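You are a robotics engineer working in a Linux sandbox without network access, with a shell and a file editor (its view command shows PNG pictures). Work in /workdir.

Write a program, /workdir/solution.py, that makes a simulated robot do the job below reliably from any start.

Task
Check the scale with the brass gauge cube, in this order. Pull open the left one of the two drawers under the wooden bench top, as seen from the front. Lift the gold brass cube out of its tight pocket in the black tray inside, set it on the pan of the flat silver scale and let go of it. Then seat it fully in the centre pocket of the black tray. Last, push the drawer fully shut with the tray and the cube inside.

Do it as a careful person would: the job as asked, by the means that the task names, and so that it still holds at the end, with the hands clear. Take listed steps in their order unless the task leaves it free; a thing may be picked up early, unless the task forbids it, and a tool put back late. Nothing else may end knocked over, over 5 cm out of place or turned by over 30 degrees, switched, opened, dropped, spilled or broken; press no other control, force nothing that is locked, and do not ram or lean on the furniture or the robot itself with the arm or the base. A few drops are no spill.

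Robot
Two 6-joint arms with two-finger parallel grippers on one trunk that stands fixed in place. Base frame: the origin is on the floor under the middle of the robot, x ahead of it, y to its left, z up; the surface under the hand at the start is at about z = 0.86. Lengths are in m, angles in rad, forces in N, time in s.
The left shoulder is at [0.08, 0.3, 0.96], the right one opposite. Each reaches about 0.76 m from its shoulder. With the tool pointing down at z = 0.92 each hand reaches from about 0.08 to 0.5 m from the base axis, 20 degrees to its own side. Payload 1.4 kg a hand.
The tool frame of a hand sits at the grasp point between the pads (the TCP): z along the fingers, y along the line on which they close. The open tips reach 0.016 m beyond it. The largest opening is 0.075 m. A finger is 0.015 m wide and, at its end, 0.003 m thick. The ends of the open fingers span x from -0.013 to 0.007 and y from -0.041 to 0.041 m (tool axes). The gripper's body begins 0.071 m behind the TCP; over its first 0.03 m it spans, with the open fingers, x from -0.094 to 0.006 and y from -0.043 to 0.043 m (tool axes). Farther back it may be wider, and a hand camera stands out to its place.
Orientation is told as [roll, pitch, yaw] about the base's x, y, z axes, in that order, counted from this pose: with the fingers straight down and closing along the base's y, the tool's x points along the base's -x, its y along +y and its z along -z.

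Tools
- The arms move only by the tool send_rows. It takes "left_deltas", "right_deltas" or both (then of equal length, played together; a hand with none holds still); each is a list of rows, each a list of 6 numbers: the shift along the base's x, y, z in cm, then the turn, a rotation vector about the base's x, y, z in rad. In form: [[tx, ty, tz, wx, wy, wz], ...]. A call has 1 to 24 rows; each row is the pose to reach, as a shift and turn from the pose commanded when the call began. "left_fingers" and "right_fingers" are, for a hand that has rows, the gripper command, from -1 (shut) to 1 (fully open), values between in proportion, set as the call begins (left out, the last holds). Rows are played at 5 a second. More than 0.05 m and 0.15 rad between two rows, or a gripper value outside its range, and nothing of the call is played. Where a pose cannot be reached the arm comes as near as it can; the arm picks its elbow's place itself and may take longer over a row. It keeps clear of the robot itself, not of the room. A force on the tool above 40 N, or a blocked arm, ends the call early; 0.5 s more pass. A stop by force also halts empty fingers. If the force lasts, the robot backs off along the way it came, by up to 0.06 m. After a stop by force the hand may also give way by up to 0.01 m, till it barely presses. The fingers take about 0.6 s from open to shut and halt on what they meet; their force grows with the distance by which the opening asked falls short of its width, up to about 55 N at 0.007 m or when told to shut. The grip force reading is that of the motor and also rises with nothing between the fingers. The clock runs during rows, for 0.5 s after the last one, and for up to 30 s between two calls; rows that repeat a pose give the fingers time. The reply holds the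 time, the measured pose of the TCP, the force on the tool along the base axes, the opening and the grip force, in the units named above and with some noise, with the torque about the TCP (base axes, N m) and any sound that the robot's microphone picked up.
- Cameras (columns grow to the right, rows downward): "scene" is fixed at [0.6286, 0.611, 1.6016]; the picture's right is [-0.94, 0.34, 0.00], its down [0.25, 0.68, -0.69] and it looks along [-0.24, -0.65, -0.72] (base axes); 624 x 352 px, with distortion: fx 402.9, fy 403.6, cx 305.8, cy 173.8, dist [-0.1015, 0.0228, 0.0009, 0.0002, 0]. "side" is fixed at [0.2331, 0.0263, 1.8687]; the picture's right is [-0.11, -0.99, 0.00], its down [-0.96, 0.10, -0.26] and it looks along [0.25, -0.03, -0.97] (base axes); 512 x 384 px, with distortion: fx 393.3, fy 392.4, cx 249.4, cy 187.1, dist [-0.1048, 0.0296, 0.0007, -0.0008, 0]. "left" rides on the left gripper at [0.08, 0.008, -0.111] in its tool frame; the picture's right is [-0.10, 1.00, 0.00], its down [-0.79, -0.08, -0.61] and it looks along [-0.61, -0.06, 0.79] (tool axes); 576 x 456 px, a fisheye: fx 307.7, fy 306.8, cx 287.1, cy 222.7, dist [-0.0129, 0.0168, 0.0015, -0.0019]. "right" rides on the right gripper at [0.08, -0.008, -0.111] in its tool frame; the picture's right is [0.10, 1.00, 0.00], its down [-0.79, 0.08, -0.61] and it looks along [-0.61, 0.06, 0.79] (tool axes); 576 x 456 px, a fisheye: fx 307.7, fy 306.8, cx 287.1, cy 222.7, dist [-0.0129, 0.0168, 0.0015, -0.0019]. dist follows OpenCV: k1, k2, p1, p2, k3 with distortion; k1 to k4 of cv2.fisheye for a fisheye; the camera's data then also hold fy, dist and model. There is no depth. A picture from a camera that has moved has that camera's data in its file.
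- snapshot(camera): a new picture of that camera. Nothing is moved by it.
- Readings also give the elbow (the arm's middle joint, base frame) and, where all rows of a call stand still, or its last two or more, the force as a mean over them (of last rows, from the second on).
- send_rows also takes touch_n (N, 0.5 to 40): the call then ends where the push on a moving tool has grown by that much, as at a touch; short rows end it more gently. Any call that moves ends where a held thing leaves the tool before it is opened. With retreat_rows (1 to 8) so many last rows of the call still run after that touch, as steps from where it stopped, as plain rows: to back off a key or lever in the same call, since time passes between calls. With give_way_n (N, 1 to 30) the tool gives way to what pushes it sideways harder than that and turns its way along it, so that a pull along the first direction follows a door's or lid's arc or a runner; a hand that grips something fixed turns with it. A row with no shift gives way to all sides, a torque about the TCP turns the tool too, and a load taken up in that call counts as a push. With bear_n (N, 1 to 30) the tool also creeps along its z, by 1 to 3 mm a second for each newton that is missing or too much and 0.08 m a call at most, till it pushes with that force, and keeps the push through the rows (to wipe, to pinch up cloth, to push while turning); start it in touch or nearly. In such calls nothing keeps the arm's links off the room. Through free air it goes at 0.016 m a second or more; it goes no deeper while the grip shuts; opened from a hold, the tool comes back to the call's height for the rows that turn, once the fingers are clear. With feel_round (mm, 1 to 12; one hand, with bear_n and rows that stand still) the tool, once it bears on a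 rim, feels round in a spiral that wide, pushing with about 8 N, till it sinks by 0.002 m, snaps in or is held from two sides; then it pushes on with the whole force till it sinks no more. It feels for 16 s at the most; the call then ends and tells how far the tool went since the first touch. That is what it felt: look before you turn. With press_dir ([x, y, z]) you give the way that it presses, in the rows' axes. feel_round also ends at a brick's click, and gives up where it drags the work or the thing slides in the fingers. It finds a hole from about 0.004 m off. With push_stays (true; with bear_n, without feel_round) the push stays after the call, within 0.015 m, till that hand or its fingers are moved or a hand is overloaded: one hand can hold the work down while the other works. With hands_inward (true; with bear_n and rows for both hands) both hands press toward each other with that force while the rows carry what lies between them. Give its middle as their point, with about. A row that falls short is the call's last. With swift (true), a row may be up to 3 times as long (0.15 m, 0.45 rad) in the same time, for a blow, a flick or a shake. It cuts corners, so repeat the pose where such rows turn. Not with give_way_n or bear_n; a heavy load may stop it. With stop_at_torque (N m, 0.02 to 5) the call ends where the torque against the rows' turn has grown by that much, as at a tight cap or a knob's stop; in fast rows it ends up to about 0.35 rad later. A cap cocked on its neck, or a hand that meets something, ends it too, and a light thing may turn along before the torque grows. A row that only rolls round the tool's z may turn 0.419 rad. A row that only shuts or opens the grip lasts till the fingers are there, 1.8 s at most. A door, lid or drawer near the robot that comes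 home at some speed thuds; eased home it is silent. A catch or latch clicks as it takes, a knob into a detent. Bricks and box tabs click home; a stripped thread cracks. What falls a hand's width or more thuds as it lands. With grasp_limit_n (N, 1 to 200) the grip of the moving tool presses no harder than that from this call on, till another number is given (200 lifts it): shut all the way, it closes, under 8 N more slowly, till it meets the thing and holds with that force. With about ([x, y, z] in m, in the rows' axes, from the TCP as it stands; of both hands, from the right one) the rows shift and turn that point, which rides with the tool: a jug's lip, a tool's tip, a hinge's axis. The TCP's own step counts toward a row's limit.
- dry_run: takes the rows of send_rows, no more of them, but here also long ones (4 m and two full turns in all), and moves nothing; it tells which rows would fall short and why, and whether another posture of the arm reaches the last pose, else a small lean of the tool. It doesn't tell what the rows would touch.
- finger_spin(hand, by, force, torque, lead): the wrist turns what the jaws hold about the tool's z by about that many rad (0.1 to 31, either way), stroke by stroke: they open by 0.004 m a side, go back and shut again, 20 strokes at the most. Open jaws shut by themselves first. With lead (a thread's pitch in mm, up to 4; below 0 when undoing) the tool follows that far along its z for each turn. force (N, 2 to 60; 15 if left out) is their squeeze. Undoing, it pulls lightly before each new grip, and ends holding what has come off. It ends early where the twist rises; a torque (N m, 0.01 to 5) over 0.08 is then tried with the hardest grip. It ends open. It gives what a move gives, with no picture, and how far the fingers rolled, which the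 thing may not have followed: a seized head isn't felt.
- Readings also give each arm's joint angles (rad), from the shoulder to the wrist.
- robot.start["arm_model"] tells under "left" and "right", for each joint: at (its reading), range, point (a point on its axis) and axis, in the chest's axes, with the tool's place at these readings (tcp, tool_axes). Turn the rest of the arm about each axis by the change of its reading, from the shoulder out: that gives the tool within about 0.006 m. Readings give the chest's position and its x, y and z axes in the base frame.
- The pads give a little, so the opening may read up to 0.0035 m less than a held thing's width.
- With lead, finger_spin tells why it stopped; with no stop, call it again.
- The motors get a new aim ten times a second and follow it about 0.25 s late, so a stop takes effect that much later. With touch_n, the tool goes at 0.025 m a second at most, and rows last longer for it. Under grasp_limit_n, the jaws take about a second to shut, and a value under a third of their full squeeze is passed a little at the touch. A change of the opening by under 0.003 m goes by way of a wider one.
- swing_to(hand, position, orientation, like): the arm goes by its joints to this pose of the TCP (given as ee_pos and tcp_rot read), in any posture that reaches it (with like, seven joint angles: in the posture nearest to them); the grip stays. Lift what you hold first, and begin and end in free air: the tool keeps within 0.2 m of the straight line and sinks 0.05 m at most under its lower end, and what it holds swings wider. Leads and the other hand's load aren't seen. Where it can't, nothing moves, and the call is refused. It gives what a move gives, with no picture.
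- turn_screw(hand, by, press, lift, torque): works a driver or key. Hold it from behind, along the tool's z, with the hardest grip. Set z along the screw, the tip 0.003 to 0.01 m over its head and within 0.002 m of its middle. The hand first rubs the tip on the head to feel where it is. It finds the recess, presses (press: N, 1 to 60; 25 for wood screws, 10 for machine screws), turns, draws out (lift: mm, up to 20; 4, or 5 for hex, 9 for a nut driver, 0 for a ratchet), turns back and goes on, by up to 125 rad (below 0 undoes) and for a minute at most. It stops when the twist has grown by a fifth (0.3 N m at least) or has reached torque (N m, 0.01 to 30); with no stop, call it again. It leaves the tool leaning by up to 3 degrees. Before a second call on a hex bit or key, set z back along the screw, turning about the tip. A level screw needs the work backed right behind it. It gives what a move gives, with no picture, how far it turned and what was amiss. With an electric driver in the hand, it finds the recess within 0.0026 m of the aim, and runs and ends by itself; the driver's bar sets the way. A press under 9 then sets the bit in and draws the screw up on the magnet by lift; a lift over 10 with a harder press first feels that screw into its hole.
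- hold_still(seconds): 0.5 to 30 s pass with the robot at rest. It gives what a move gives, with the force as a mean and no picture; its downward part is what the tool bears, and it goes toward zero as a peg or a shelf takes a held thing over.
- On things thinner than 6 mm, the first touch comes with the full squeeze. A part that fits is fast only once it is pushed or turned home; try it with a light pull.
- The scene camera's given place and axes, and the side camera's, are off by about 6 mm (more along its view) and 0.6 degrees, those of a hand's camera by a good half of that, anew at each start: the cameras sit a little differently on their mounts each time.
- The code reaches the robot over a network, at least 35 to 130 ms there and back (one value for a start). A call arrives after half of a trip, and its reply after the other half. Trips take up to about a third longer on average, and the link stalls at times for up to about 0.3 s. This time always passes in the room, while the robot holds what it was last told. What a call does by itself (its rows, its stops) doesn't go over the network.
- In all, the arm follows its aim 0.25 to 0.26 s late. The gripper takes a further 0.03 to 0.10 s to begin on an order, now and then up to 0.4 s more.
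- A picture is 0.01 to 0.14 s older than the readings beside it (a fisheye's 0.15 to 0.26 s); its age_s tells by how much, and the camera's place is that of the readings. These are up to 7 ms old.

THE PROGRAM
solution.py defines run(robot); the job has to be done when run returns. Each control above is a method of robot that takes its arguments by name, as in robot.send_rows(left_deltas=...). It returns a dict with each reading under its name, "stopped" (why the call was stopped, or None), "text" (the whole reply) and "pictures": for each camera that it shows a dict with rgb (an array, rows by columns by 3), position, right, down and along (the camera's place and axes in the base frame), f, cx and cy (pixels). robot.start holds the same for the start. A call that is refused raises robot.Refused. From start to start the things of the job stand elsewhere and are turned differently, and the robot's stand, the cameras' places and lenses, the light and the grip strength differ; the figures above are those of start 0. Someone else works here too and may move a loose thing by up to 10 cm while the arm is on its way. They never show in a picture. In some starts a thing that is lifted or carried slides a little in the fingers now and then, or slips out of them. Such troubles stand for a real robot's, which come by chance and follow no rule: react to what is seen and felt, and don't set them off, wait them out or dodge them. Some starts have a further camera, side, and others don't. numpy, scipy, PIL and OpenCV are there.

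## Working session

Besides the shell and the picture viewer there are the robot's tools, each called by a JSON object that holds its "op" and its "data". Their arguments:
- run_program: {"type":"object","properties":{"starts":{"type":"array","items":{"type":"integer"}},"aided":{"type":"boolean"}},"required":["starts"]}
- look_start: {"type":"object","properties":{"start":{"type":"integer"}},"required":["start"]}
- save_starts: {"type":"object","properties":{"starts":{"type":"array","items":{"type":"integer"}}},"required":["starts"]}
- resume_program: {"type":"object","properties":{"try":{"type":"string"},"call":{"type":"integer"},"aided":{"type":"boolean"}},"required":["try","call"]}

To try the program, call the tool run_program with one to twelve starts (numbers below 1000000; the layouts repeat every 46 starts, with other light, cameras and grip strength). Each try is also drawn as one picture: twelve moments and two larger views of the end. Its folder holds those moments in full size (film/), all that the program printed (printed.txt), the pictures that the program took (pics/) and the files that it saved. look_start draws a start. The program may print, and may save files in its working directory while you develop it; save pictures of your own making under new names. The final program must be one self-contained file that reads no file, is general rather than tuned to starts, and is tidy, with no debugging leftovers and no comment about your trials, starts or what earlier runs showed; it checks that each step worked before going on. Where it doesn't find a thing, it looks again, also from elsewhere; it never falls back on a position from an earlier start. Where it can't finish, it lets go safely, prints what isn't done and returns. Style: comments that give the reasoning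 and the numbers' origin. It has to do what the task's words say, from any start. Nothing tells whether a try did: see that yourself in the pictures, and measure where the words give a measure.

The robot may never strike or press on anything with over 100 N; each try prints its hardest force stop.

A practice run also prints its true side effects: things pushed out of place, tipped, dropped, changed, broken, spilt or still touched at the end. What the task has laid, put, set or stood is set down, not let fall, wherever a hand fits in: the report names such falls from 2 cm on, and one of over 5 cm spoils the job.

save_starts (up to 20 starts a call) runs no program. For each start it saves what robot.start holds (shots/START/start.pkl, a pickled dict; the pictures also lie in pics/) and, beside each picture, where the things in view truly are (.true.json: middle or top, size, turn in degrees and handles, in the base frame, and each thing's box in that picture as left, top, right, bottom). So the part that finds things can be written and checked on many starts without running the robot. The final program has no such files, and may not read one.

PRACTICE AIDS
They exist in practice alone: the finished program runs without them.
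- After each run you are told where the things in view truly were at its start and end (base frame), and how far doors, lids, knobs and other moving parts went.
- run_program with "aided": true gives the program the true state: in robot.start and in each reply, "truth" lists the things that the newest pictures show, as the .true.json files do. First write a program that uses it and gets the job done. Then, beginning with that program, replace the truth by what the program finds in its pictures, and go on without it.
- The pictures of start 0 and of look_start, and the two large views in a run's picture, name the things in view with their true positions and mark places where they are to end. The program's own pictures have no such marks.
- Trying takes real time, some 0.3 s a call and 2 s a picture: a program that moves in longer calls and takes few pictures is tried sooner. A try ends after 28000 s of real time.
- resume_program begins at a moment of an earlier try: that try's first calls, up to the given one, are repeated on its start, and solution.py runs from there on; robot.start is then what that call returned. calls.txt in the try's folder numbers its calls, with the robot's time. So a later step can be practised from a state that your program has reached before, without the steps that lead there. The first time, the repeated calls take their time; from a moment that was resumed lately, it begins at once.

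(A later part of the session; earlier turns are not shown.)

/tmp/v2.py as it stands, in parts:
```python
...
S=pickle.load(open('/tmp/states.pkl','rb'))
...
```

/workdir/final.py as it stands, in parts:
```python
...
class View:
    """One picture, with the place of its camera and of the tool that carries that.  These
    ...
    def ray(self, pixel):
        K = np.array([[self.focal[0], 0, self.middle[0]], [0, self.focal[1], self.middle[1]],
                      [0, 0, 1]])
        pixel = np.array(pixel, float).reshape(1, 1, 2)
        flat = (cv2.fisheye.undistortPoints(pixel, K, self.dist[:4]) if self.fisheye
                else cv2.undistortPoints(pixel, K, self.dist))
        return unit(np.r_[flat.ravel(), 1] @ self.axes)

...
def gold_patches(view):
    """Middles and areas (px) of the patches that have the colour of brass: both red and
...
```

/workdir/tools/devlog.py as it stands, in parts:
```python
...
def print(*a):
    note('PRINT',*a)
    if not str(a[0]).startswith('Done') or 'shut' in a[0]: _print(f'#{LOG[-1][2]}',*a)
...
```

{"op": "run_program", "data": {"starts": [1054,1055,1056,1057,1058,1059,1060,1061,1062,1063,1064,1065], "aided": false}}

```text
start 1054: the program ran to its end; ended at 370 s after 205 calls; force stops 2, the hardest at 40 N; side effects: none; picture: runs/055_start1054/film.png
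truly, at the start (base frame, m): left inspection bench drawer middle [0.851, -0.167, 0.737], slid to 0.0 (shut 0.0, open 0.445); parts scale pan top [0.684, -0.26, 0.878], turned -135.0 degrees; parts scale tare button middle [0.572, -0.226, 0.879], slid to -0.0 (shut 0.0, open 0.002); hand brush middle [0.318, -0.502, 0.899], turned -132.0 degrees
truly, at the end (base frame, m): left inspection bench drawer middle [0.851, -0.167, 0.737], slid to -0.0 (shut 0.0, open 0.445); brass cube middle [0.826, -0.352, 0.727], turned 44.0 degrees; parts scale pan top [0.684, -0.26, 0.878], turned -135.0 degrees; hand brush middle [0.318, -0.502, 0.899], turned -132.0 degrees; inspection card middle [0.537, -0.636, 0.86], turned -131.0 degrees
truly, parts that move: left inspection bench drawer slides from 0 (shut) to 445 (open) mm: 0 at the start, 0 to 445 on the way, -0 at the end; parts scale tare button slides from 0 (shut) to 2 (open) mm: -0 at the start, -0 to -0 on the way, -0 at the end; right inspection bench drawer slides from 0 (shut) to 445 (open) mm: 0 at the start, 0 to 0 on the way, 0 at the end; press ram slides from 0 (shut) to 38 (open) mm: -0 at the start, -0 to -0 on the way, -0 at the end; press lever turns from 0 (shut) to 90 (open) degrees: -0 at the start, -0 to -0 on the way, -0 at the end
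Done: open the left drawer.
Setback: the cube has slipped out of the fingers.
Done: set the cube on the scale.
Setback: the cube has slipped out of the fingers.
Done: seat the cube in the centre pocket.
Done: shut the drawer.

start 1055: the program ran to its end; ended at 264 s after 155 calls; force stops 0; side effects: none; picture: runs/055_start1055/film.png
truly, at the start (base frame, m): left inspection bench drawer middle [0.819, -0.016, 0.737], slid to 0.0 (shut 0.0, open 0.445); parts scale pan top [0.768, -0.2, 0.878], turned -90.0 degrees
truly, at the end (base frame, m): left inspection bench drawer middle [0.819, -0.016, 0.737], slid to -0.0 (shut 0.0, open 0.445); parts scale pan top [0.768, -0.2, 0.878], turned -90.0 degrees
truly, parts that move: left inspection bench drawer slides from 0 (shut) to 445 (open) mm: 0 at the start, 0 to 335 on the way, -0 at the end; parts scale tare button slides from 0 (shut) to 2 (open) mm: -0 at the start, -0 to -0 on the way, -0 at the end; press ram slides from 0 (shut) to 38 (open) mm: -0 at the start, -0 to -0 on the way, -0 at the end; press lever turns from 0 (shut) to 90 (open) degrees: -0 at the start, -0 to -0 on the way, -0 at the end
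Done: open the left drawer.
Done: set the cube on the scale.
Done: seat the cube in the centre pocket.
Done: shut the drawer.

start 1056: the program ran to its end; ended at 228 s after 122 calls; force stops 2, the hardest at 40 N; side effects: none; picture: runs/055_start1056/film.png
truly, at the start (base frame, m): left inspection bench drawer middle [0.851, -0.167, 0.737], slid to 0.0 (shut 0.0, open 0.445); parts scale pan top [0.684, -0.26, 0.878], turned -135.0 degrees; parts scale tare button middle [0.572, -0.226, 0.879], slid to -0.0 (shut 0.0, open 0.002); hand brush middle [0.318, -0.502, 0.899], turned -132.0 degrees; parts scale middle [0.672, -0.247, 0.869], turned -135.0 degrees
truly, at the end (base frame, m): left inspection bench drawer middle [0.851, -0.167, 0.737], slid to -0.0 (shut 0.0, open 0.445); parts scale pan top [0.684, -0.26, 0.878], turned -135.0 degrees; hand brush middle [0.318, -0.502, 0.899], turned -132.0 degrees; inspection card middle [0.537, -0.636, 0.86], turned -131.0 degrees; right inspection bench drawer middle [0.35, -0.667, 0.737], slid to 0.0 (shut 0.0, open 0.445)
truly, parts that move: left inspection bench drawer slides from 0 (shut) to 445 (open) mm: 0 at the start, 0 to 427.5 on the way, -0 at the end; parts scale tare button slides from 0 (shut) to 2 (open) mm: -0 at the start, -0 to -0 on the way, -0 at the end; right inspection bench drawer slides from 0 (shut) to 445 (open) mm: 0 at the start, 0 to 0 on the way, 0 at the end; press ram slides from 0 (shut) to 38 (open) mm: -0 at the start, -0 to -0 on the way, -0 at the end; press lever turns from 0 (shut) to 90 (open) degrees: -0 at the start, -0 to -0 on the way, -0 at the end
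Done: open the left drawer.
Done: set the cube on the scale.
Done: seat the cube in the centre pocket.
Done: shut the drawer.

start 1057: the program ran to its end; ended at 381 s after 215 calls; force stops 0; side effects: none; picture: runs/055_start1057/film.png
truly, at the start (base frame, m): left inspection bench drawer middle [0.819, -0.016, 0.737], slid to 0.0 (shut 0.0, open 0.445); parts scale pan top [0.768, -0.2, 0.878], turned -90.0 degrees; parts scale tare button middle [0.664, -0.255, 0.879], slid to -0.0 (shut 0.0, open 0.002)
truly, at the end (base frame, m): left inspection bench drawer middle [0.819, -0.016, 0.737], slid to -0.0 (shut 0.0, open 0.445); brass cube middle [0.798, 0.024, 0.727], turned -2.0 degrees; parts scale pan top [0.768, -0.2, 0.878], turned -90.0 degrees
truly, parts that move: left inspection bench drawer slides from 0 (shut) to 445 (open) mm: 0 at the start, 0 to 370.9 on the way, -0 at the end; parts scale tare button slides from 0 (shut) to 2 (open) mm: -0 at the start, -0 to -0 on the way, -0 at the end; press ram slides from 0 (shut) to 38 (open) mm: -0 at the start, -0 to -0 on the way, -0 at the end; press lever turns from 0 (shut) to 90 (open) degrees: -0 at the start, -0 to -0 on the way, -0 at the end
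Done: open the left drawer.
Setback: the tray has been moved.
Done: set the cube on the scale.
Setback: the cube's corner is not in the pocket.
Done: seat the cube in the centre pocket.
Done: shut the drawer.

start 1058: the program ran to its end; ended at 216 s after 121 calls; force stops 0; side effects: none; picture: runs/055_start1058/film.png
truly, at the start (base frame, m): left inspection bench drawer middle [0.851, -0.167, 0.737], slid to 0.0 (shut 0.0, open 0.445); parts scale pan top [0.684, -0.26, 0.878], turned -135.0 degrees; parts scale tare button middle [0.572, -0.226, 0.879], slid to -0.0 (shut 0.0, open 0.002); hand brush middle [0.318, -0.502, 0.899], turned -132.0 degrees
truly, at the end (base frame, m): left inspection bench drawer middle [0.851, -0.167, 0.737], slid to -0.0 (shut 0.0, open 0.445); parts scale pan top [0.684, -0.26, 0.878], turned -135.0 degrees; hand brush middle [0.318, -0.502, 0.899], turned -132.0 degrees; inspection card middle [0.537, -0.636, 0.86], turned -131.0 degrees; right inspection bench drawer middle [0.35, -0.667, 0.737], slid to 0.0 (shut 0.0, open 0.445)
truly, parts that move: left inspection bench drawer slides from 0 (shut) to 445 (open) mm: 0 at the start, 0 to 433.4 on the way, -0 at the end; parts scale tare button slides from 0 (shut) to 2 (open) mm: -0 at the start, -0 to -0 on the way, -0 at the end; right inspection bench drawer slides from 0 (shut) to 445 (open) mm: 0 at the start, 0 to 0 on the way, 0 at the end; press ram slides from 0 (shut) to 38 (open) mm: -0 at the start, -0 to -0 on the way, -0 at the end; press lever turns from 0 (shut) to 90 (open) degrees: -0 at the start, -0 to -0 on the way, -0 at the end
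Done: open the left drawer.
Done: set the cube on the scale.
Done: seat the cube in the centre pocket.
Done: shut the drawer.

start 1059: the program ran to its end; ended at 372 s after 212 calls; force stops 0; side effects: none; picture: runs/055_start1059/film.png
truly, at the start (base frame, m): left inspection bench drawer middle [0.869, 0.034, 0.737], slid to 0.0 (shut 0.0, open 0.445); parts scale pan top [0.818, -0.15, 0.878], turned -90.0 degrees; parts scale tare button middle [0.714, -0.205, 0.879], slid to -0.0 (shut 0.0, open 0.002)
truly, at the end (base frame, m): left inspection bench drawer middle [0.869, 0.034, 0.737], slid to -0.0 (shut 0.0, open 0.445); brass cube middle [0.833, -0.092, 0.727], turned -91.0 degrees; parts scale pan top [0.818, -0.15, 0.878], turned -90.0 degrees; black sample tray middle centre pocket top [0.835, -0.091, 0.715], turned -91.0 degrees
truly, parts that move: left inspection bench drawer slides from 0 (shut) to 445 (open) mm: 0 at the start, 0 to 412.3 on the way, -0 at the end; parts scale tare button slides from 0 (shut) to 2 (open) mm: -0 at the start, -0 to -0 on the way, -0 at the end; press ram slides from 0 (shut) to 38 (open) mm: -0 at the start, -0 to -0 on the way, -0 at the end; press lever turns from 0 (shut) to 90 (open) degrees: -0 at the start, -0 to -0 on the way, -0 at the end
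Done: open the left drawer.
Done: set the cube on the scale.
Done: seat the cube in the centre pocket.
Done: shut the drawer.

start 1060: the program ran to its end; ended at 247 s after 122 calls; force stops 0; side effects: none; picture: runs/055_start1060/film.png
truly, at the start (base frame, m): left inspection bench drawer middle [0.78, -0.308, 0.737], slid to 0.0 (shut 0.0, open 0.445); parts scale pan top [0.614, -0.402, 0.878], turned -135.0 degrees; parts scale tare button middle [0.501, -0.367, 0.879], slid to -0.0 (shut 0.0, open 0.002); parts scale middle [0.601, -0.389, 0.869], turned -135.0 degrees; hand brush middle [0.247, -0.644, 0.899], turned -132.0 degrees
truly, at the end (base frame, m): left inspection bench drawer middle [0.78, -0.308, 0.737], slid to -0.0 (shut 0.0, open 0.445); parts scale pan top [0.614, -0.402, 0.878], turned -135.0 degrees; hand brush middle [0.247, -0.644, 0.899], turned -132.0 degrees; parts scale tare button middle [0.501, -0.367, 0.879], slid to -0.0 (shut 0.0, open 0.002); parts scale middle [0.601, -0.389, 0.869], turned -135.0 degrees
truly, parts that move: left inspection bench drawer slides from 0 (shut) to 445 (open) mm: 0 at the start, 0 to 375.5 on the way, -0 at the end; parts scale tare button slides from 0 (shut) to 2 (open) mm: -0 at the start, -0 to -0 on the way, -0 at the end; press ram slides from 0 (shut) to 38 (open) mm: -0 at the start, -0 to -0 on the way, -0 at the end; press lever turns from 0 (shut) to 90 (open) degrees: -0 at the start, -0 to -0 on the way, -0 at the end
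Done: open the left drawer.
Done: set the cube on the scale.
Done: seat the cube in the centre pocket.
Done: shut the drawer.

start 1061: the program ran to its end; ended at 299 s after 158 calls; force stops 0; side effects: none; picture: runs/055_start1061/film.png
truly, at the start (base frame, m): left inspection bench drawer middle [0.819, -0.016, 0.737], slid to 0.0 (shut 0.0, open 0.445); parts scale pan top [0.768, -0.2, 0.878], turned -90.0 degrees; parts scale tare button middle [0.664, -0.255, 0.879], slid to -0.0 (shut 0.0, open 0.002)
truly, at the end (base frame, m): left inspection bench drawer middle [0.819, -0.016, 0.737], slid to -0.0 (shut 0.0, open 0.445); brass cube middle [0.794, -0.054, 0.727], turned -89.0 degrees; parts scale pan top [0.768, -0.2, 0.878], turned -90.0 degrees; black sample tray middle centre pocket top [0.795, -0.054, 0.715], turned -90.0 degrees
truly, parts that move: left inspection bench drawer slides from 0 (shut) to 445 (open) mm: 0 at the start, 0 to 362.3 on the way, -0 at the end; parts scale tare button slides from 0 (shut) to 2 (open) mm: -0 at the start, -0 to -0 on the way, -0 at the end; press ram slides from 0 (shut) to 38 (open) mm: -0 at the start, -0 to -0 on the way, -0 at the end; press lever turns from 0 (shut) to 90 (open) degrees: -0 at the start, -0 to -0 on the way, -0 at the end
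Done: open the left drawer.
Done: set the cube on the scale.
Done: seat the cube in the centre pocket.
Done: shut the drawer.

start 1062: the program ran to its end; ended at 261 s after 139 calls; force stops 0; side effects: none; picture: runs/055_start1062/film.png
truly, at the start (base frame, m): left inspection bench drawer middle [0.78, -0.237, 0.737], slid to 0.0 (shut 0.0, open 0.445); parts scale pan top [0.614, -0.331, 0.878], turned -135.0 degrees; hand brush middle [0.247, -0.573, 0.899], turned -132.0 degrees; parts scale tare button middle [0.501, -0.296, 0.879], slid to -0.0 (shut 0.0, open 0.002); inspection card middle [0.467, -0.707, 0.86], turned -131.0 degrees; right inspection bench drawer middle [0.28, -0.738, 0.737], slid to 0.0 (shut 0.0, open 0.445); parts scale middle [0.601, -0.318, 0.869], turned -135.0 degrees; reject dish middle [0.396, -0.863, 0.881], turned -135.0 degrees
truly, at the end (base frame, m): left inspection bench drawer middle [0.78, -0.237, 0.737], slid to -0.0 (shut 0.0, open 0.445); brass cube middle [0.71, -0.267, 0.727], turned -135.0 degrees; parts scale pan top [0.614, -0.331, 0.878], turned -135.0 degrees; hand brush middle [0.247, -0.573, 0.899], turned -132.0 degrees; parts scale tare button middle [0.501, -0.296, 0.879], slid to -0.0 (shut 0.0, open 0.002); inspection card middle [0.467, -0.707, 0.86], turned -131.0 degrees; parts scale middle [0.601, -0.318, 0.869], turned -135.0 degrees
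truly, parts that move: left inspection bench drawer slides from 0 (shut) to 445 (open) mm: 0 at the start, 0 to 372.3 on the way, -0 at the end; parts scale tare button slides from 0 (shut) to 2 (open) mm: -0 at the start, -0 to -0 on the way, -0 at the end; right inspection bench drawer slides from 0 (shut) to 445 (open) mm: 0 at the start, 0 to 0 on the way, 0 at the end; press ram slides from 0 (shut) to 38 (open) mm: -0 at the start, -0 to -0 on the way, -0 at the end; press lever turns from 0 (shut) to 90 (open) degrees: -0 at the start, -0 to -0 on the way, -0 at the end
Done: open the left drawer.
Setback: the cube has slipped out of the fingers.
Done: set the cube on the scale.
Done: seat the cube in the centre pocket.
Done: shut the drawer.

start 1063: the program ran to its end; ended at 341 s after 202 calls; force stops 0; side effects: none; picture: runs/055_start1063/film.png
truly, at the start (base frame, m): left inspection bench drawer middle [0.869, 0.034, 0.737], slid to 0.0 (shut 0.0, open 0.445); parts scale pan top [0.818, -0.15, 0.878], turned -90.0 degrees; parts scale tare button middle [0.714, -0.205, 0.879], slid to -0.0 (shut 0.0, open 0.002)
truly, at the end (base frame, m): left inspection bench drawer middle [0.869, 0.034, 0.737], slid to -0.0 (shut 0.0, open 0.445); brass cube middle [0.888, -0.107, 0.727], turned 91.0 degrees; parts scale pan top [0.818, -0.15, 0.878], turned -90.0 degrees
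truly, parts that move: left inspection bench drawer slides from 0 (shut) to 445 (open) mm: 0 at the start, 0 to 409.4 on the way, -0 at the end; parts scale tare button slides from 0 (shut) to 2 (open) mm: -0 at the start, -0 to -0 on the way, -0 at the end; press ram slides from 0 (shut) to 38 (open) mm: -0 at the start, -0 to -0 on the way, -0 at the end
Done: open the left drawer.
Done: set the cube on the scale.
Done: seat the cube in the centre pocket.
Done: shut the drawer.

start 1064: the program ran to its end; ended at 300 s after 167 calls; force stops 0; side effects: none; picture: runs/055_start1064/film.png
truly, at the start (base frame, m): left inspection bench drawer middle [0.869, 0.034, 0.737], slid to 0.0 (shut 0.0, open 0.445); parts scale pan top [0.818, -0.15, 0.878], turned -90.0 degrees
truly, at the end (base frame, m): left inspection bench drawer middle [0.869, 0.034, 0.737], slid to -0.0 (shut 0.0, open 0.445); brass cube middle [0.844, 0.009, 0.727], turned 0.0 degrees; parts scale pan top [0.818, -0.15, 0.878], turned -90.0 degrees
truly, parts that move: left inspection bench drawer slides from 0 (shut) to 445 (open) mm: 0 at the start, 0 to 426.9 on the way, -0 at the end; parts scale tare button slides from 0 (shut) to 2 (open) mm: -0 at the start, -0 to -0 on the way, -0 at the end; press ram slides from 0 (shut) to 38 (open) mm: -0 at the start, -0 to -0 on the way, -0 at the end
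Done: open the left drawer.
Done: set the cube on the scale.
Setback: the cube is not where it was.
Done: seat the cube in the centre pocket.
Done: shut the drawer.

start 1065: the program ran to its end; ended at 305 s after 171 calls; force stops 0; side effects: none; picture: runs/055_start1065/film.png
truly, at the start (base frame, m): left inspection bench drawer middle [0.869, 0.334, 0.737], slid to 0.0 (shut 0.0, open 0.445); parts scale pan top [0.818, 0.15, 0.878], turned -90.0 degrees; hand brush middle [0.73, -0.28, 0.899], turned -87.0 degrees
truly, at the end (base frame, m): left inspection bench drawer middle [0.869, 0.334, 0.737], slid to -0.0 (shut 0.0, open 0.445); brass cube middle [0.969, 0.188, 0.727], turned 180.0 degrees; parts scale pan top [0.818, 0.15, 0.878], turned -90.0 degrees
truly, parts that move: left inspection bench drawer slides from 0 (shut) to 445 (open) mm: 0 at the start, 0 to 421.2 on the way, -0 at the end; parts scale tare button slides from 0 (shut) to 2 (open) mm: -0 at the start, -0 to -0 on the way, -0 at the end; press ram slides from 0 (shut) to 38 (open) mm: -0 at the start, -0 to -0 on the way, -0 at the end; press lever turns from 0 (shut) to 90 (open) degrees: -0 at the start, -0 to -0 on the way, -0 at the end
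Done: open the left drawer.
Done: set the cube on the scale.
Setback: the cube has slipped out of the fingers.
Done: seat the cube in the centre pocket.
Done: shut the drawer.
```

```bash
cd /workdir && ls runs/055_start1055 runs/055_start1055/film && ls runs/055_start1055/pics | tail -30 && cat runs/055_start1055/calls.txt | tail -30 | cut -c1-200; cat tools/pm.py
```

```text
runs/055_start1055:
calls.txt
film
film.png
pics
printed.txt
solution.py

runs/055_start1055/film:
00_0s.png
01_14s.png
02_30s.png
03_52s.png
04_71s.png
05_90s.png
06_108s.png
07_128s.png
08_155s.png
09_187s.png
10_222s.png
11_264s.png
122_right.json
122_right.png
125_right.json
125_right.png
127_right.json
127_right.png
129_right.json
129_right.png
131_right.json
131_right.png
140_right.json
140_right.png
143_right.json
143_right.png
145_right.json
145_right.png
149_right.json
149_right.png
156_right.json
156_right.png
163_right.json
163_right.png
165_right.json
165_right.png
172_right.json
172_right.png
174_right.json
174_right.png
176_right.json
176_right.png
126 201.3 s send_rows
127 203.1 s send_rows
128 203.8 s send_rows
129 204.3 s snapshot
130 206.7 s send_rows
131 208.1 s send_rows
132 209.3 s send_rows
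133 210.3 s send_rows
134 211.2 s send_rows
135 211.7 s snapshot
136 213.5 s send_rows
137 214.0 s snapshot
138 216.7 s send_rows
139 217.8 s send_rows
140 218.8 s send_rows
141 219.8 s send_rows
142 222.2 s send_rows
143 222.7 s snapshot
144 227.3 s send_rows
145 227.8 s snapshot
146 233.0 s send_rows
147 233.5 s snapshot
148 241.2 s send_rows
149 243.1 s send_rows
150 248.5 s send_rows
151 253.3 s send_rows
152 255.1 s send_rows
153 256.9 s send_rows
154 258.6 s send_rows
155 264.3 s send_rows
import sys,cv2,glob,numpy as np
run=sys.argv[1]; k=float(sys.argv[2]); ims=[]
for n in sys.argv[3:]:
    f=glob.glob(f'/workdir/runs/{run}/pics/{int(n):03d}_*.png')[0]; im=cv2.imread(f); im=cv2.resize(im,(int(576*k),int(456*k)),interpolation=cv2.INTER_AREA)
    cv2.putText(im,f.split('/')[-1],(4,18),0,0.6,(0,255,255),2); ims.append(im)
c=min(len(ims),int(3/k))
while len(ims)%c: ims.append(np.zeros_like(ims[0]))
cv2.imwrite('/tmp/ov.png',np.vstack([np.hstack(ims[i:i+c]) for i in range(0,len(ims),c)]))
```

View /workdir/runs/055_start1055/film.png

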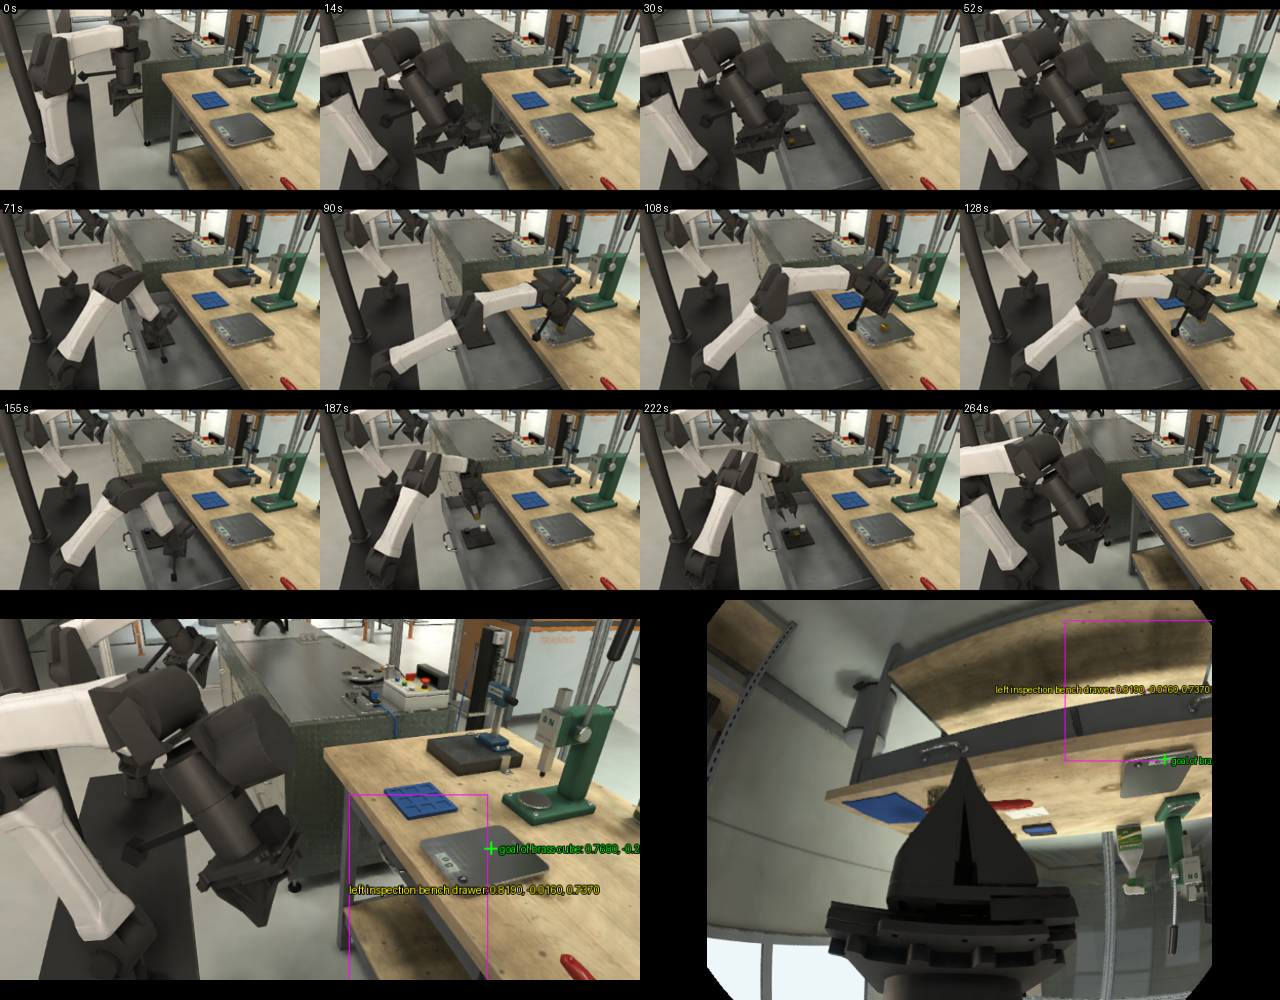

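```bash
cd /workdir && cat runs/055_start1055/pics/176_right.json | head -c 900; cat > tools/endviews.py <<'EOF'
import sys,glob,json,cv2,numpy as np,os
sys.path.insert(0,'/workdir')
import final as S
def load(f):
    d=json.load(open(f[:-4]+'.json')); d['rgb']=cv2.imread(f)[...,::-1]; return d
tiles=[]
for run in sorted(sum([glob.glob(f'/workdir/runs/{a}*') for a in sys.argv[1:]],[])):
    fs=sorted(glob.glob(run+'/pics/*.png'),key=lambda f:int(os.path.basename(f).split('_')[0]))
    for f in fs[-2:]:
        d=load(f); v=S.View(d); p=S.gold_patches(v)
        c=max(p,key=lambda x:x[1])[0] if p else np.array([288,150])
        im=cv2.getRectSubPix(cv2.imread(f),(200,170),tuple(map(float,c)))
        im=np.uint8(255*(im/255.)**0.6)
        im=cv2.resize(im,(380,323),interpolation=cv2.INTER_CUBIC)
        cv2.putText(im,run.split('start')[-1]+' '+os.path.basename(f),(4,16),0,0.5,(0,255,255),1); tiles.append(im)
for k in range(0,len(tiles),12):
    t=tiles[k:k+12]
    while len(t)%4: t.append(np.zeros_like(t[0]))
    cv2.imwrite(f'/tmp/end{k//12}.png',np.vstack([np.hstack(t[i:i+4]) for i in range(0,len(t),4)]))
EOF
python3 tools/endviews.py 055_; ls /tmp/end*.png
```

```text
{"position": [0.4748, -0.1251, 0.8831], "right": [-0.9745, -0.1937, -0.1138], "down": [-0.1669, 0.2854, 0.9438], "along": [-0.1503, 0.9387, -0.3104], "f": 307.7, "cx": 287.1, "cy": 222.7, "fy": 306.8, "dist": [-0.0129, 0.0168, 0.0015, -0.0019], "model": "fisheye", "age_s": 0.248}/tmp/end0.png
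/tmp/end1.png
```

View /tmp/end0.png

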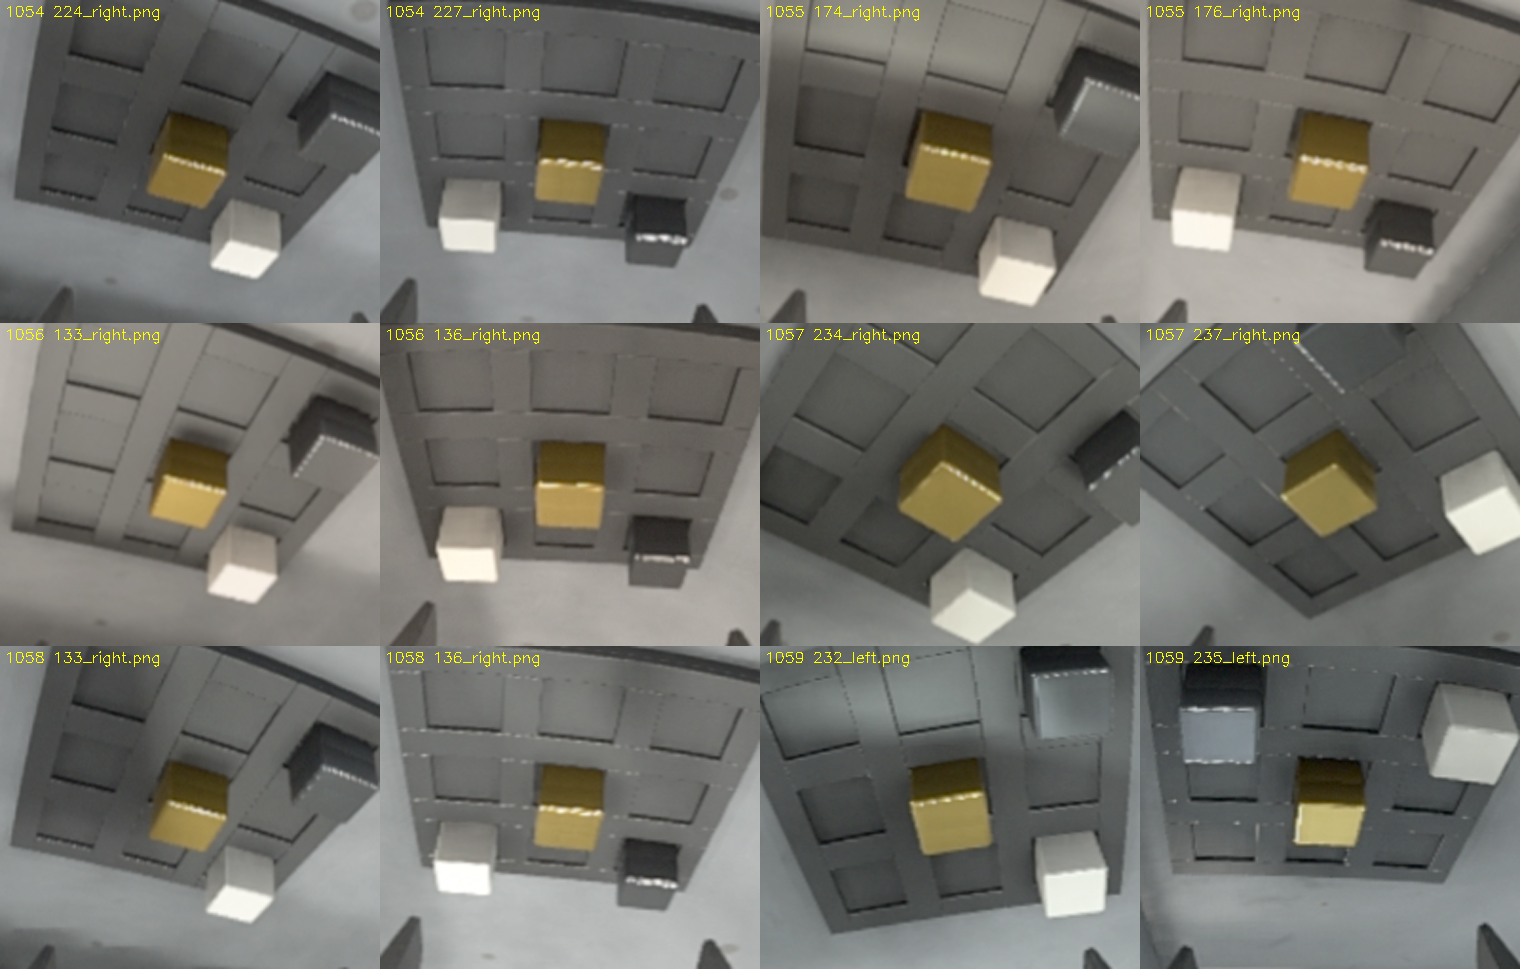

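View /tmp/end1.png

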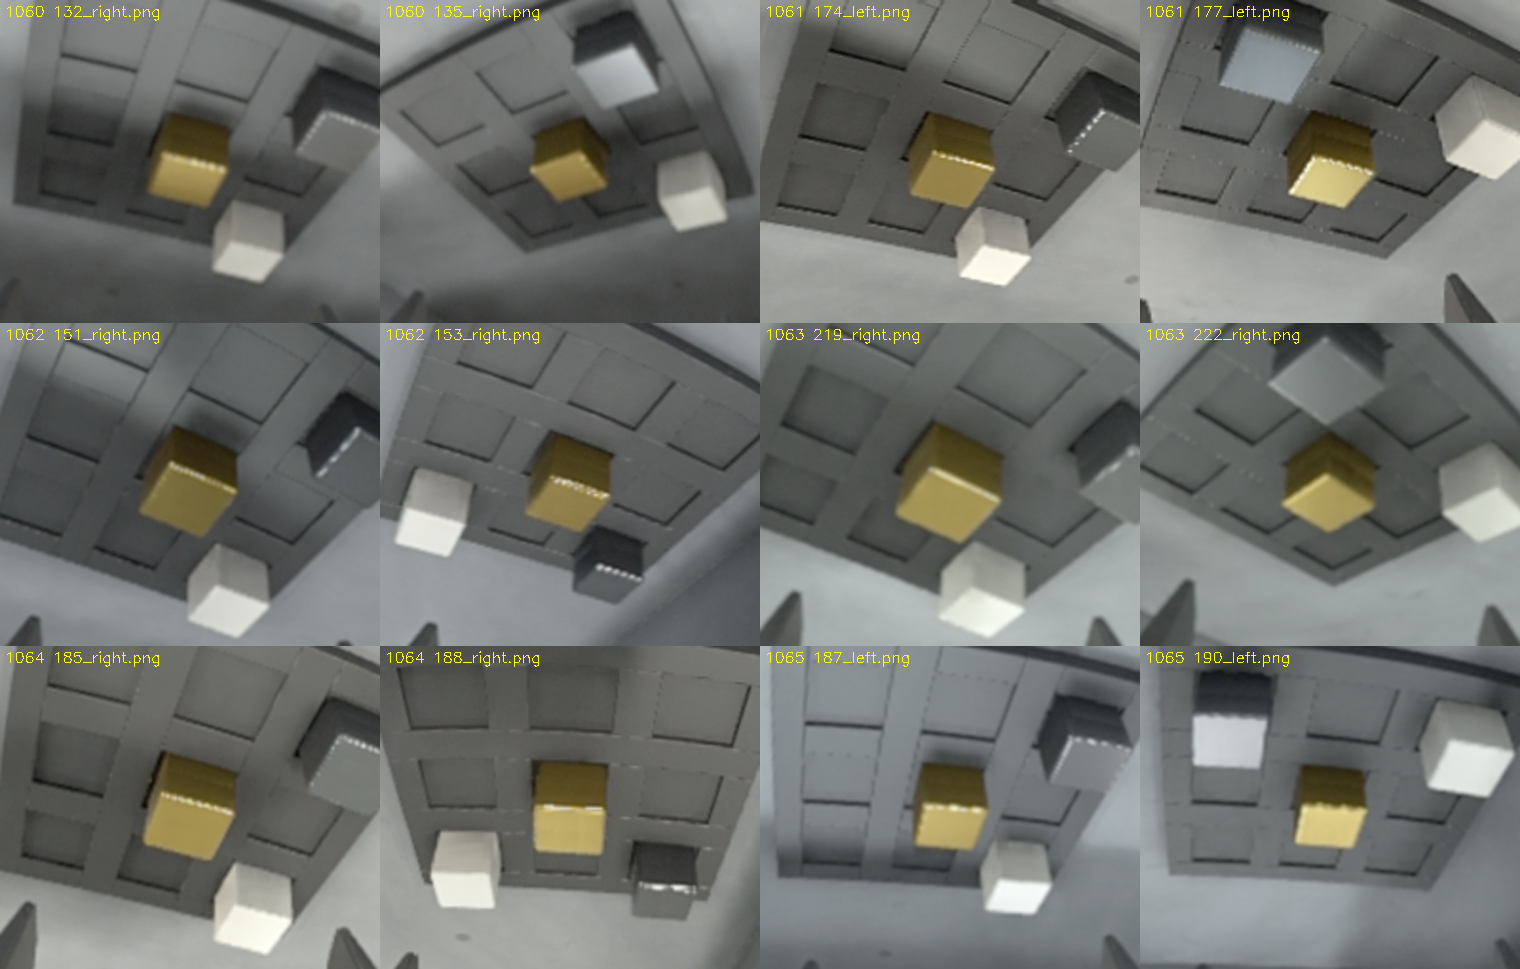

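```bash
cd /workdir && cat > tools/panviews.py <<'EOF'
import sys,glob,json,cv2,numpy as np,os
sys.path.insert(0,'/workdir')
import final as S
def load(f):
    d=json.load(open(f[:-4]+'.json')); d['rgb']=cv2.imread(f)[...,::-1]; return d
tiles=[]
for run in sorted(sum([glob.glob(f'/workdir/runs/{a}*') for a in sys.argv[1:]],[])):
    fs=sorted(glob.glob(run+'/pics/*.png'),key=lambda f:int(os.path.basename(f).split('_')[0]))
    got=None
    for f in fs:
        if 'scene' in f or 'side' in f: continue
        d=load(f)
        if d['position'][2]<0.9: continue
        v=S.View(d); p=S.gold_patches(v)
        for c,a in p:
            r=np.sqrt(1.5/a)*307*0.025
            P=v.eye+r*v.ray(c)
            if 0.175<r<0.32 and abs(P[2]-0.89)<0.035 and abs(c[0]-288)<120 and 100<c[1]<300:
                got=(f,c)
        if got: break
    if not got: print('none',run); continue
    f,c=got
    im=cv2.getRectSubPix(cv2.imread(f),(380,323),tuple(map(float,c)))
    cv2.putText(im,run.split('start')[-1]+' '+os.path.basename(f),(4,16),0,0.5,(0,255,255),1); tiles.append(im)
for k in range(0,len(tiles),12):
    t=tiles[k:k+12]
    while len(t)%4: t.append(np.zeros_like(t[0]))
    cv2.imwrite(f'/tmp/pan{k//12}.png',np.vstack([np.hstack(t[i:i+4]) for i in range(0,len(t),4)]))
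EOF
python3 tools/panviews.py 055_
```

```text
none /workdir/runs/055_start1059
none /workdir/runs/055_start1063
none /workdir/runs/055_start1064
none /workdir/runs/055_start1065
```

View /tmp/pan0.png

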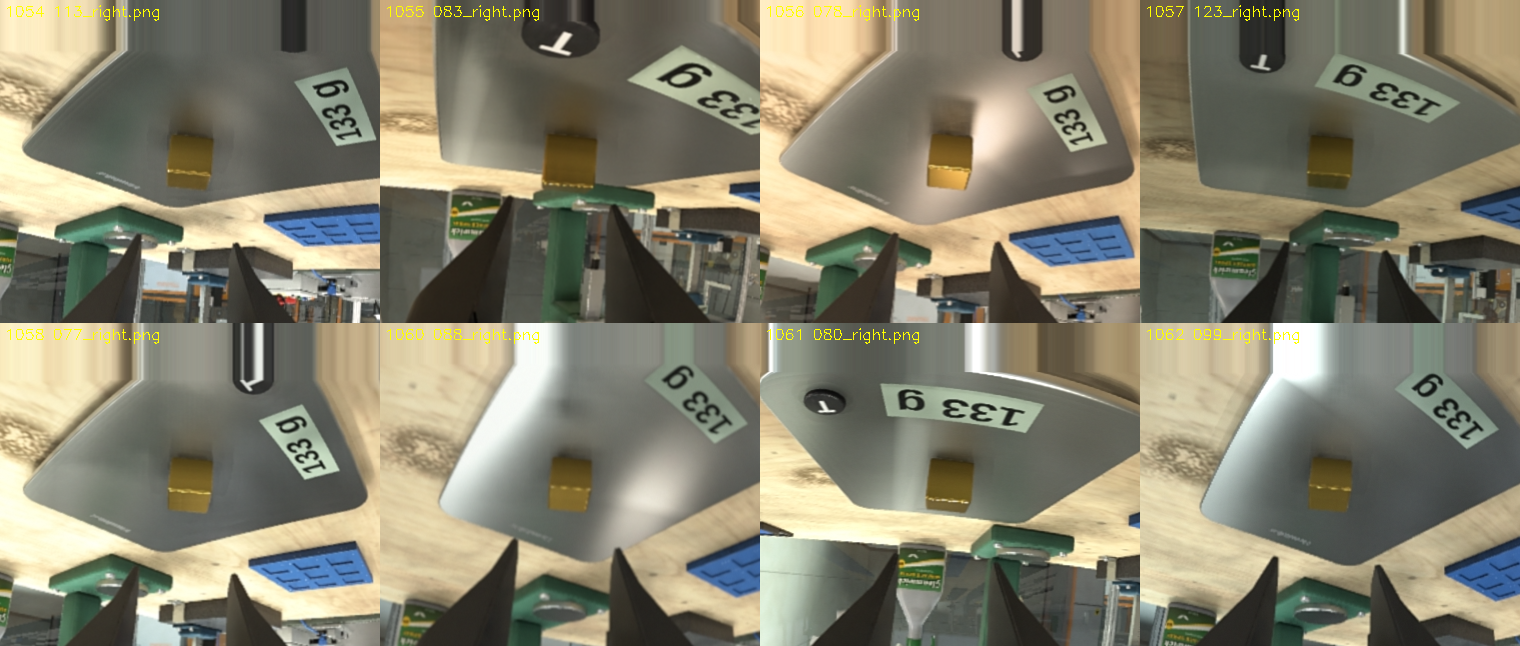

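```bash
cd /workdir && sed -i 's/if 0.175<r<0.32 and abs(P\[2\]-0.89)<0.035 and abs(c\[0\]-288)<120 and 100<c\[1\]<300:/if 0.165<r<0.36 and abs(P[2]-0.89)<0.05 and abs(c[0]-288)<160 and 20<c[1]<200:/' tools/panviews.py && python3 tools/panviews.py 055_
```

```text
(no output)
```

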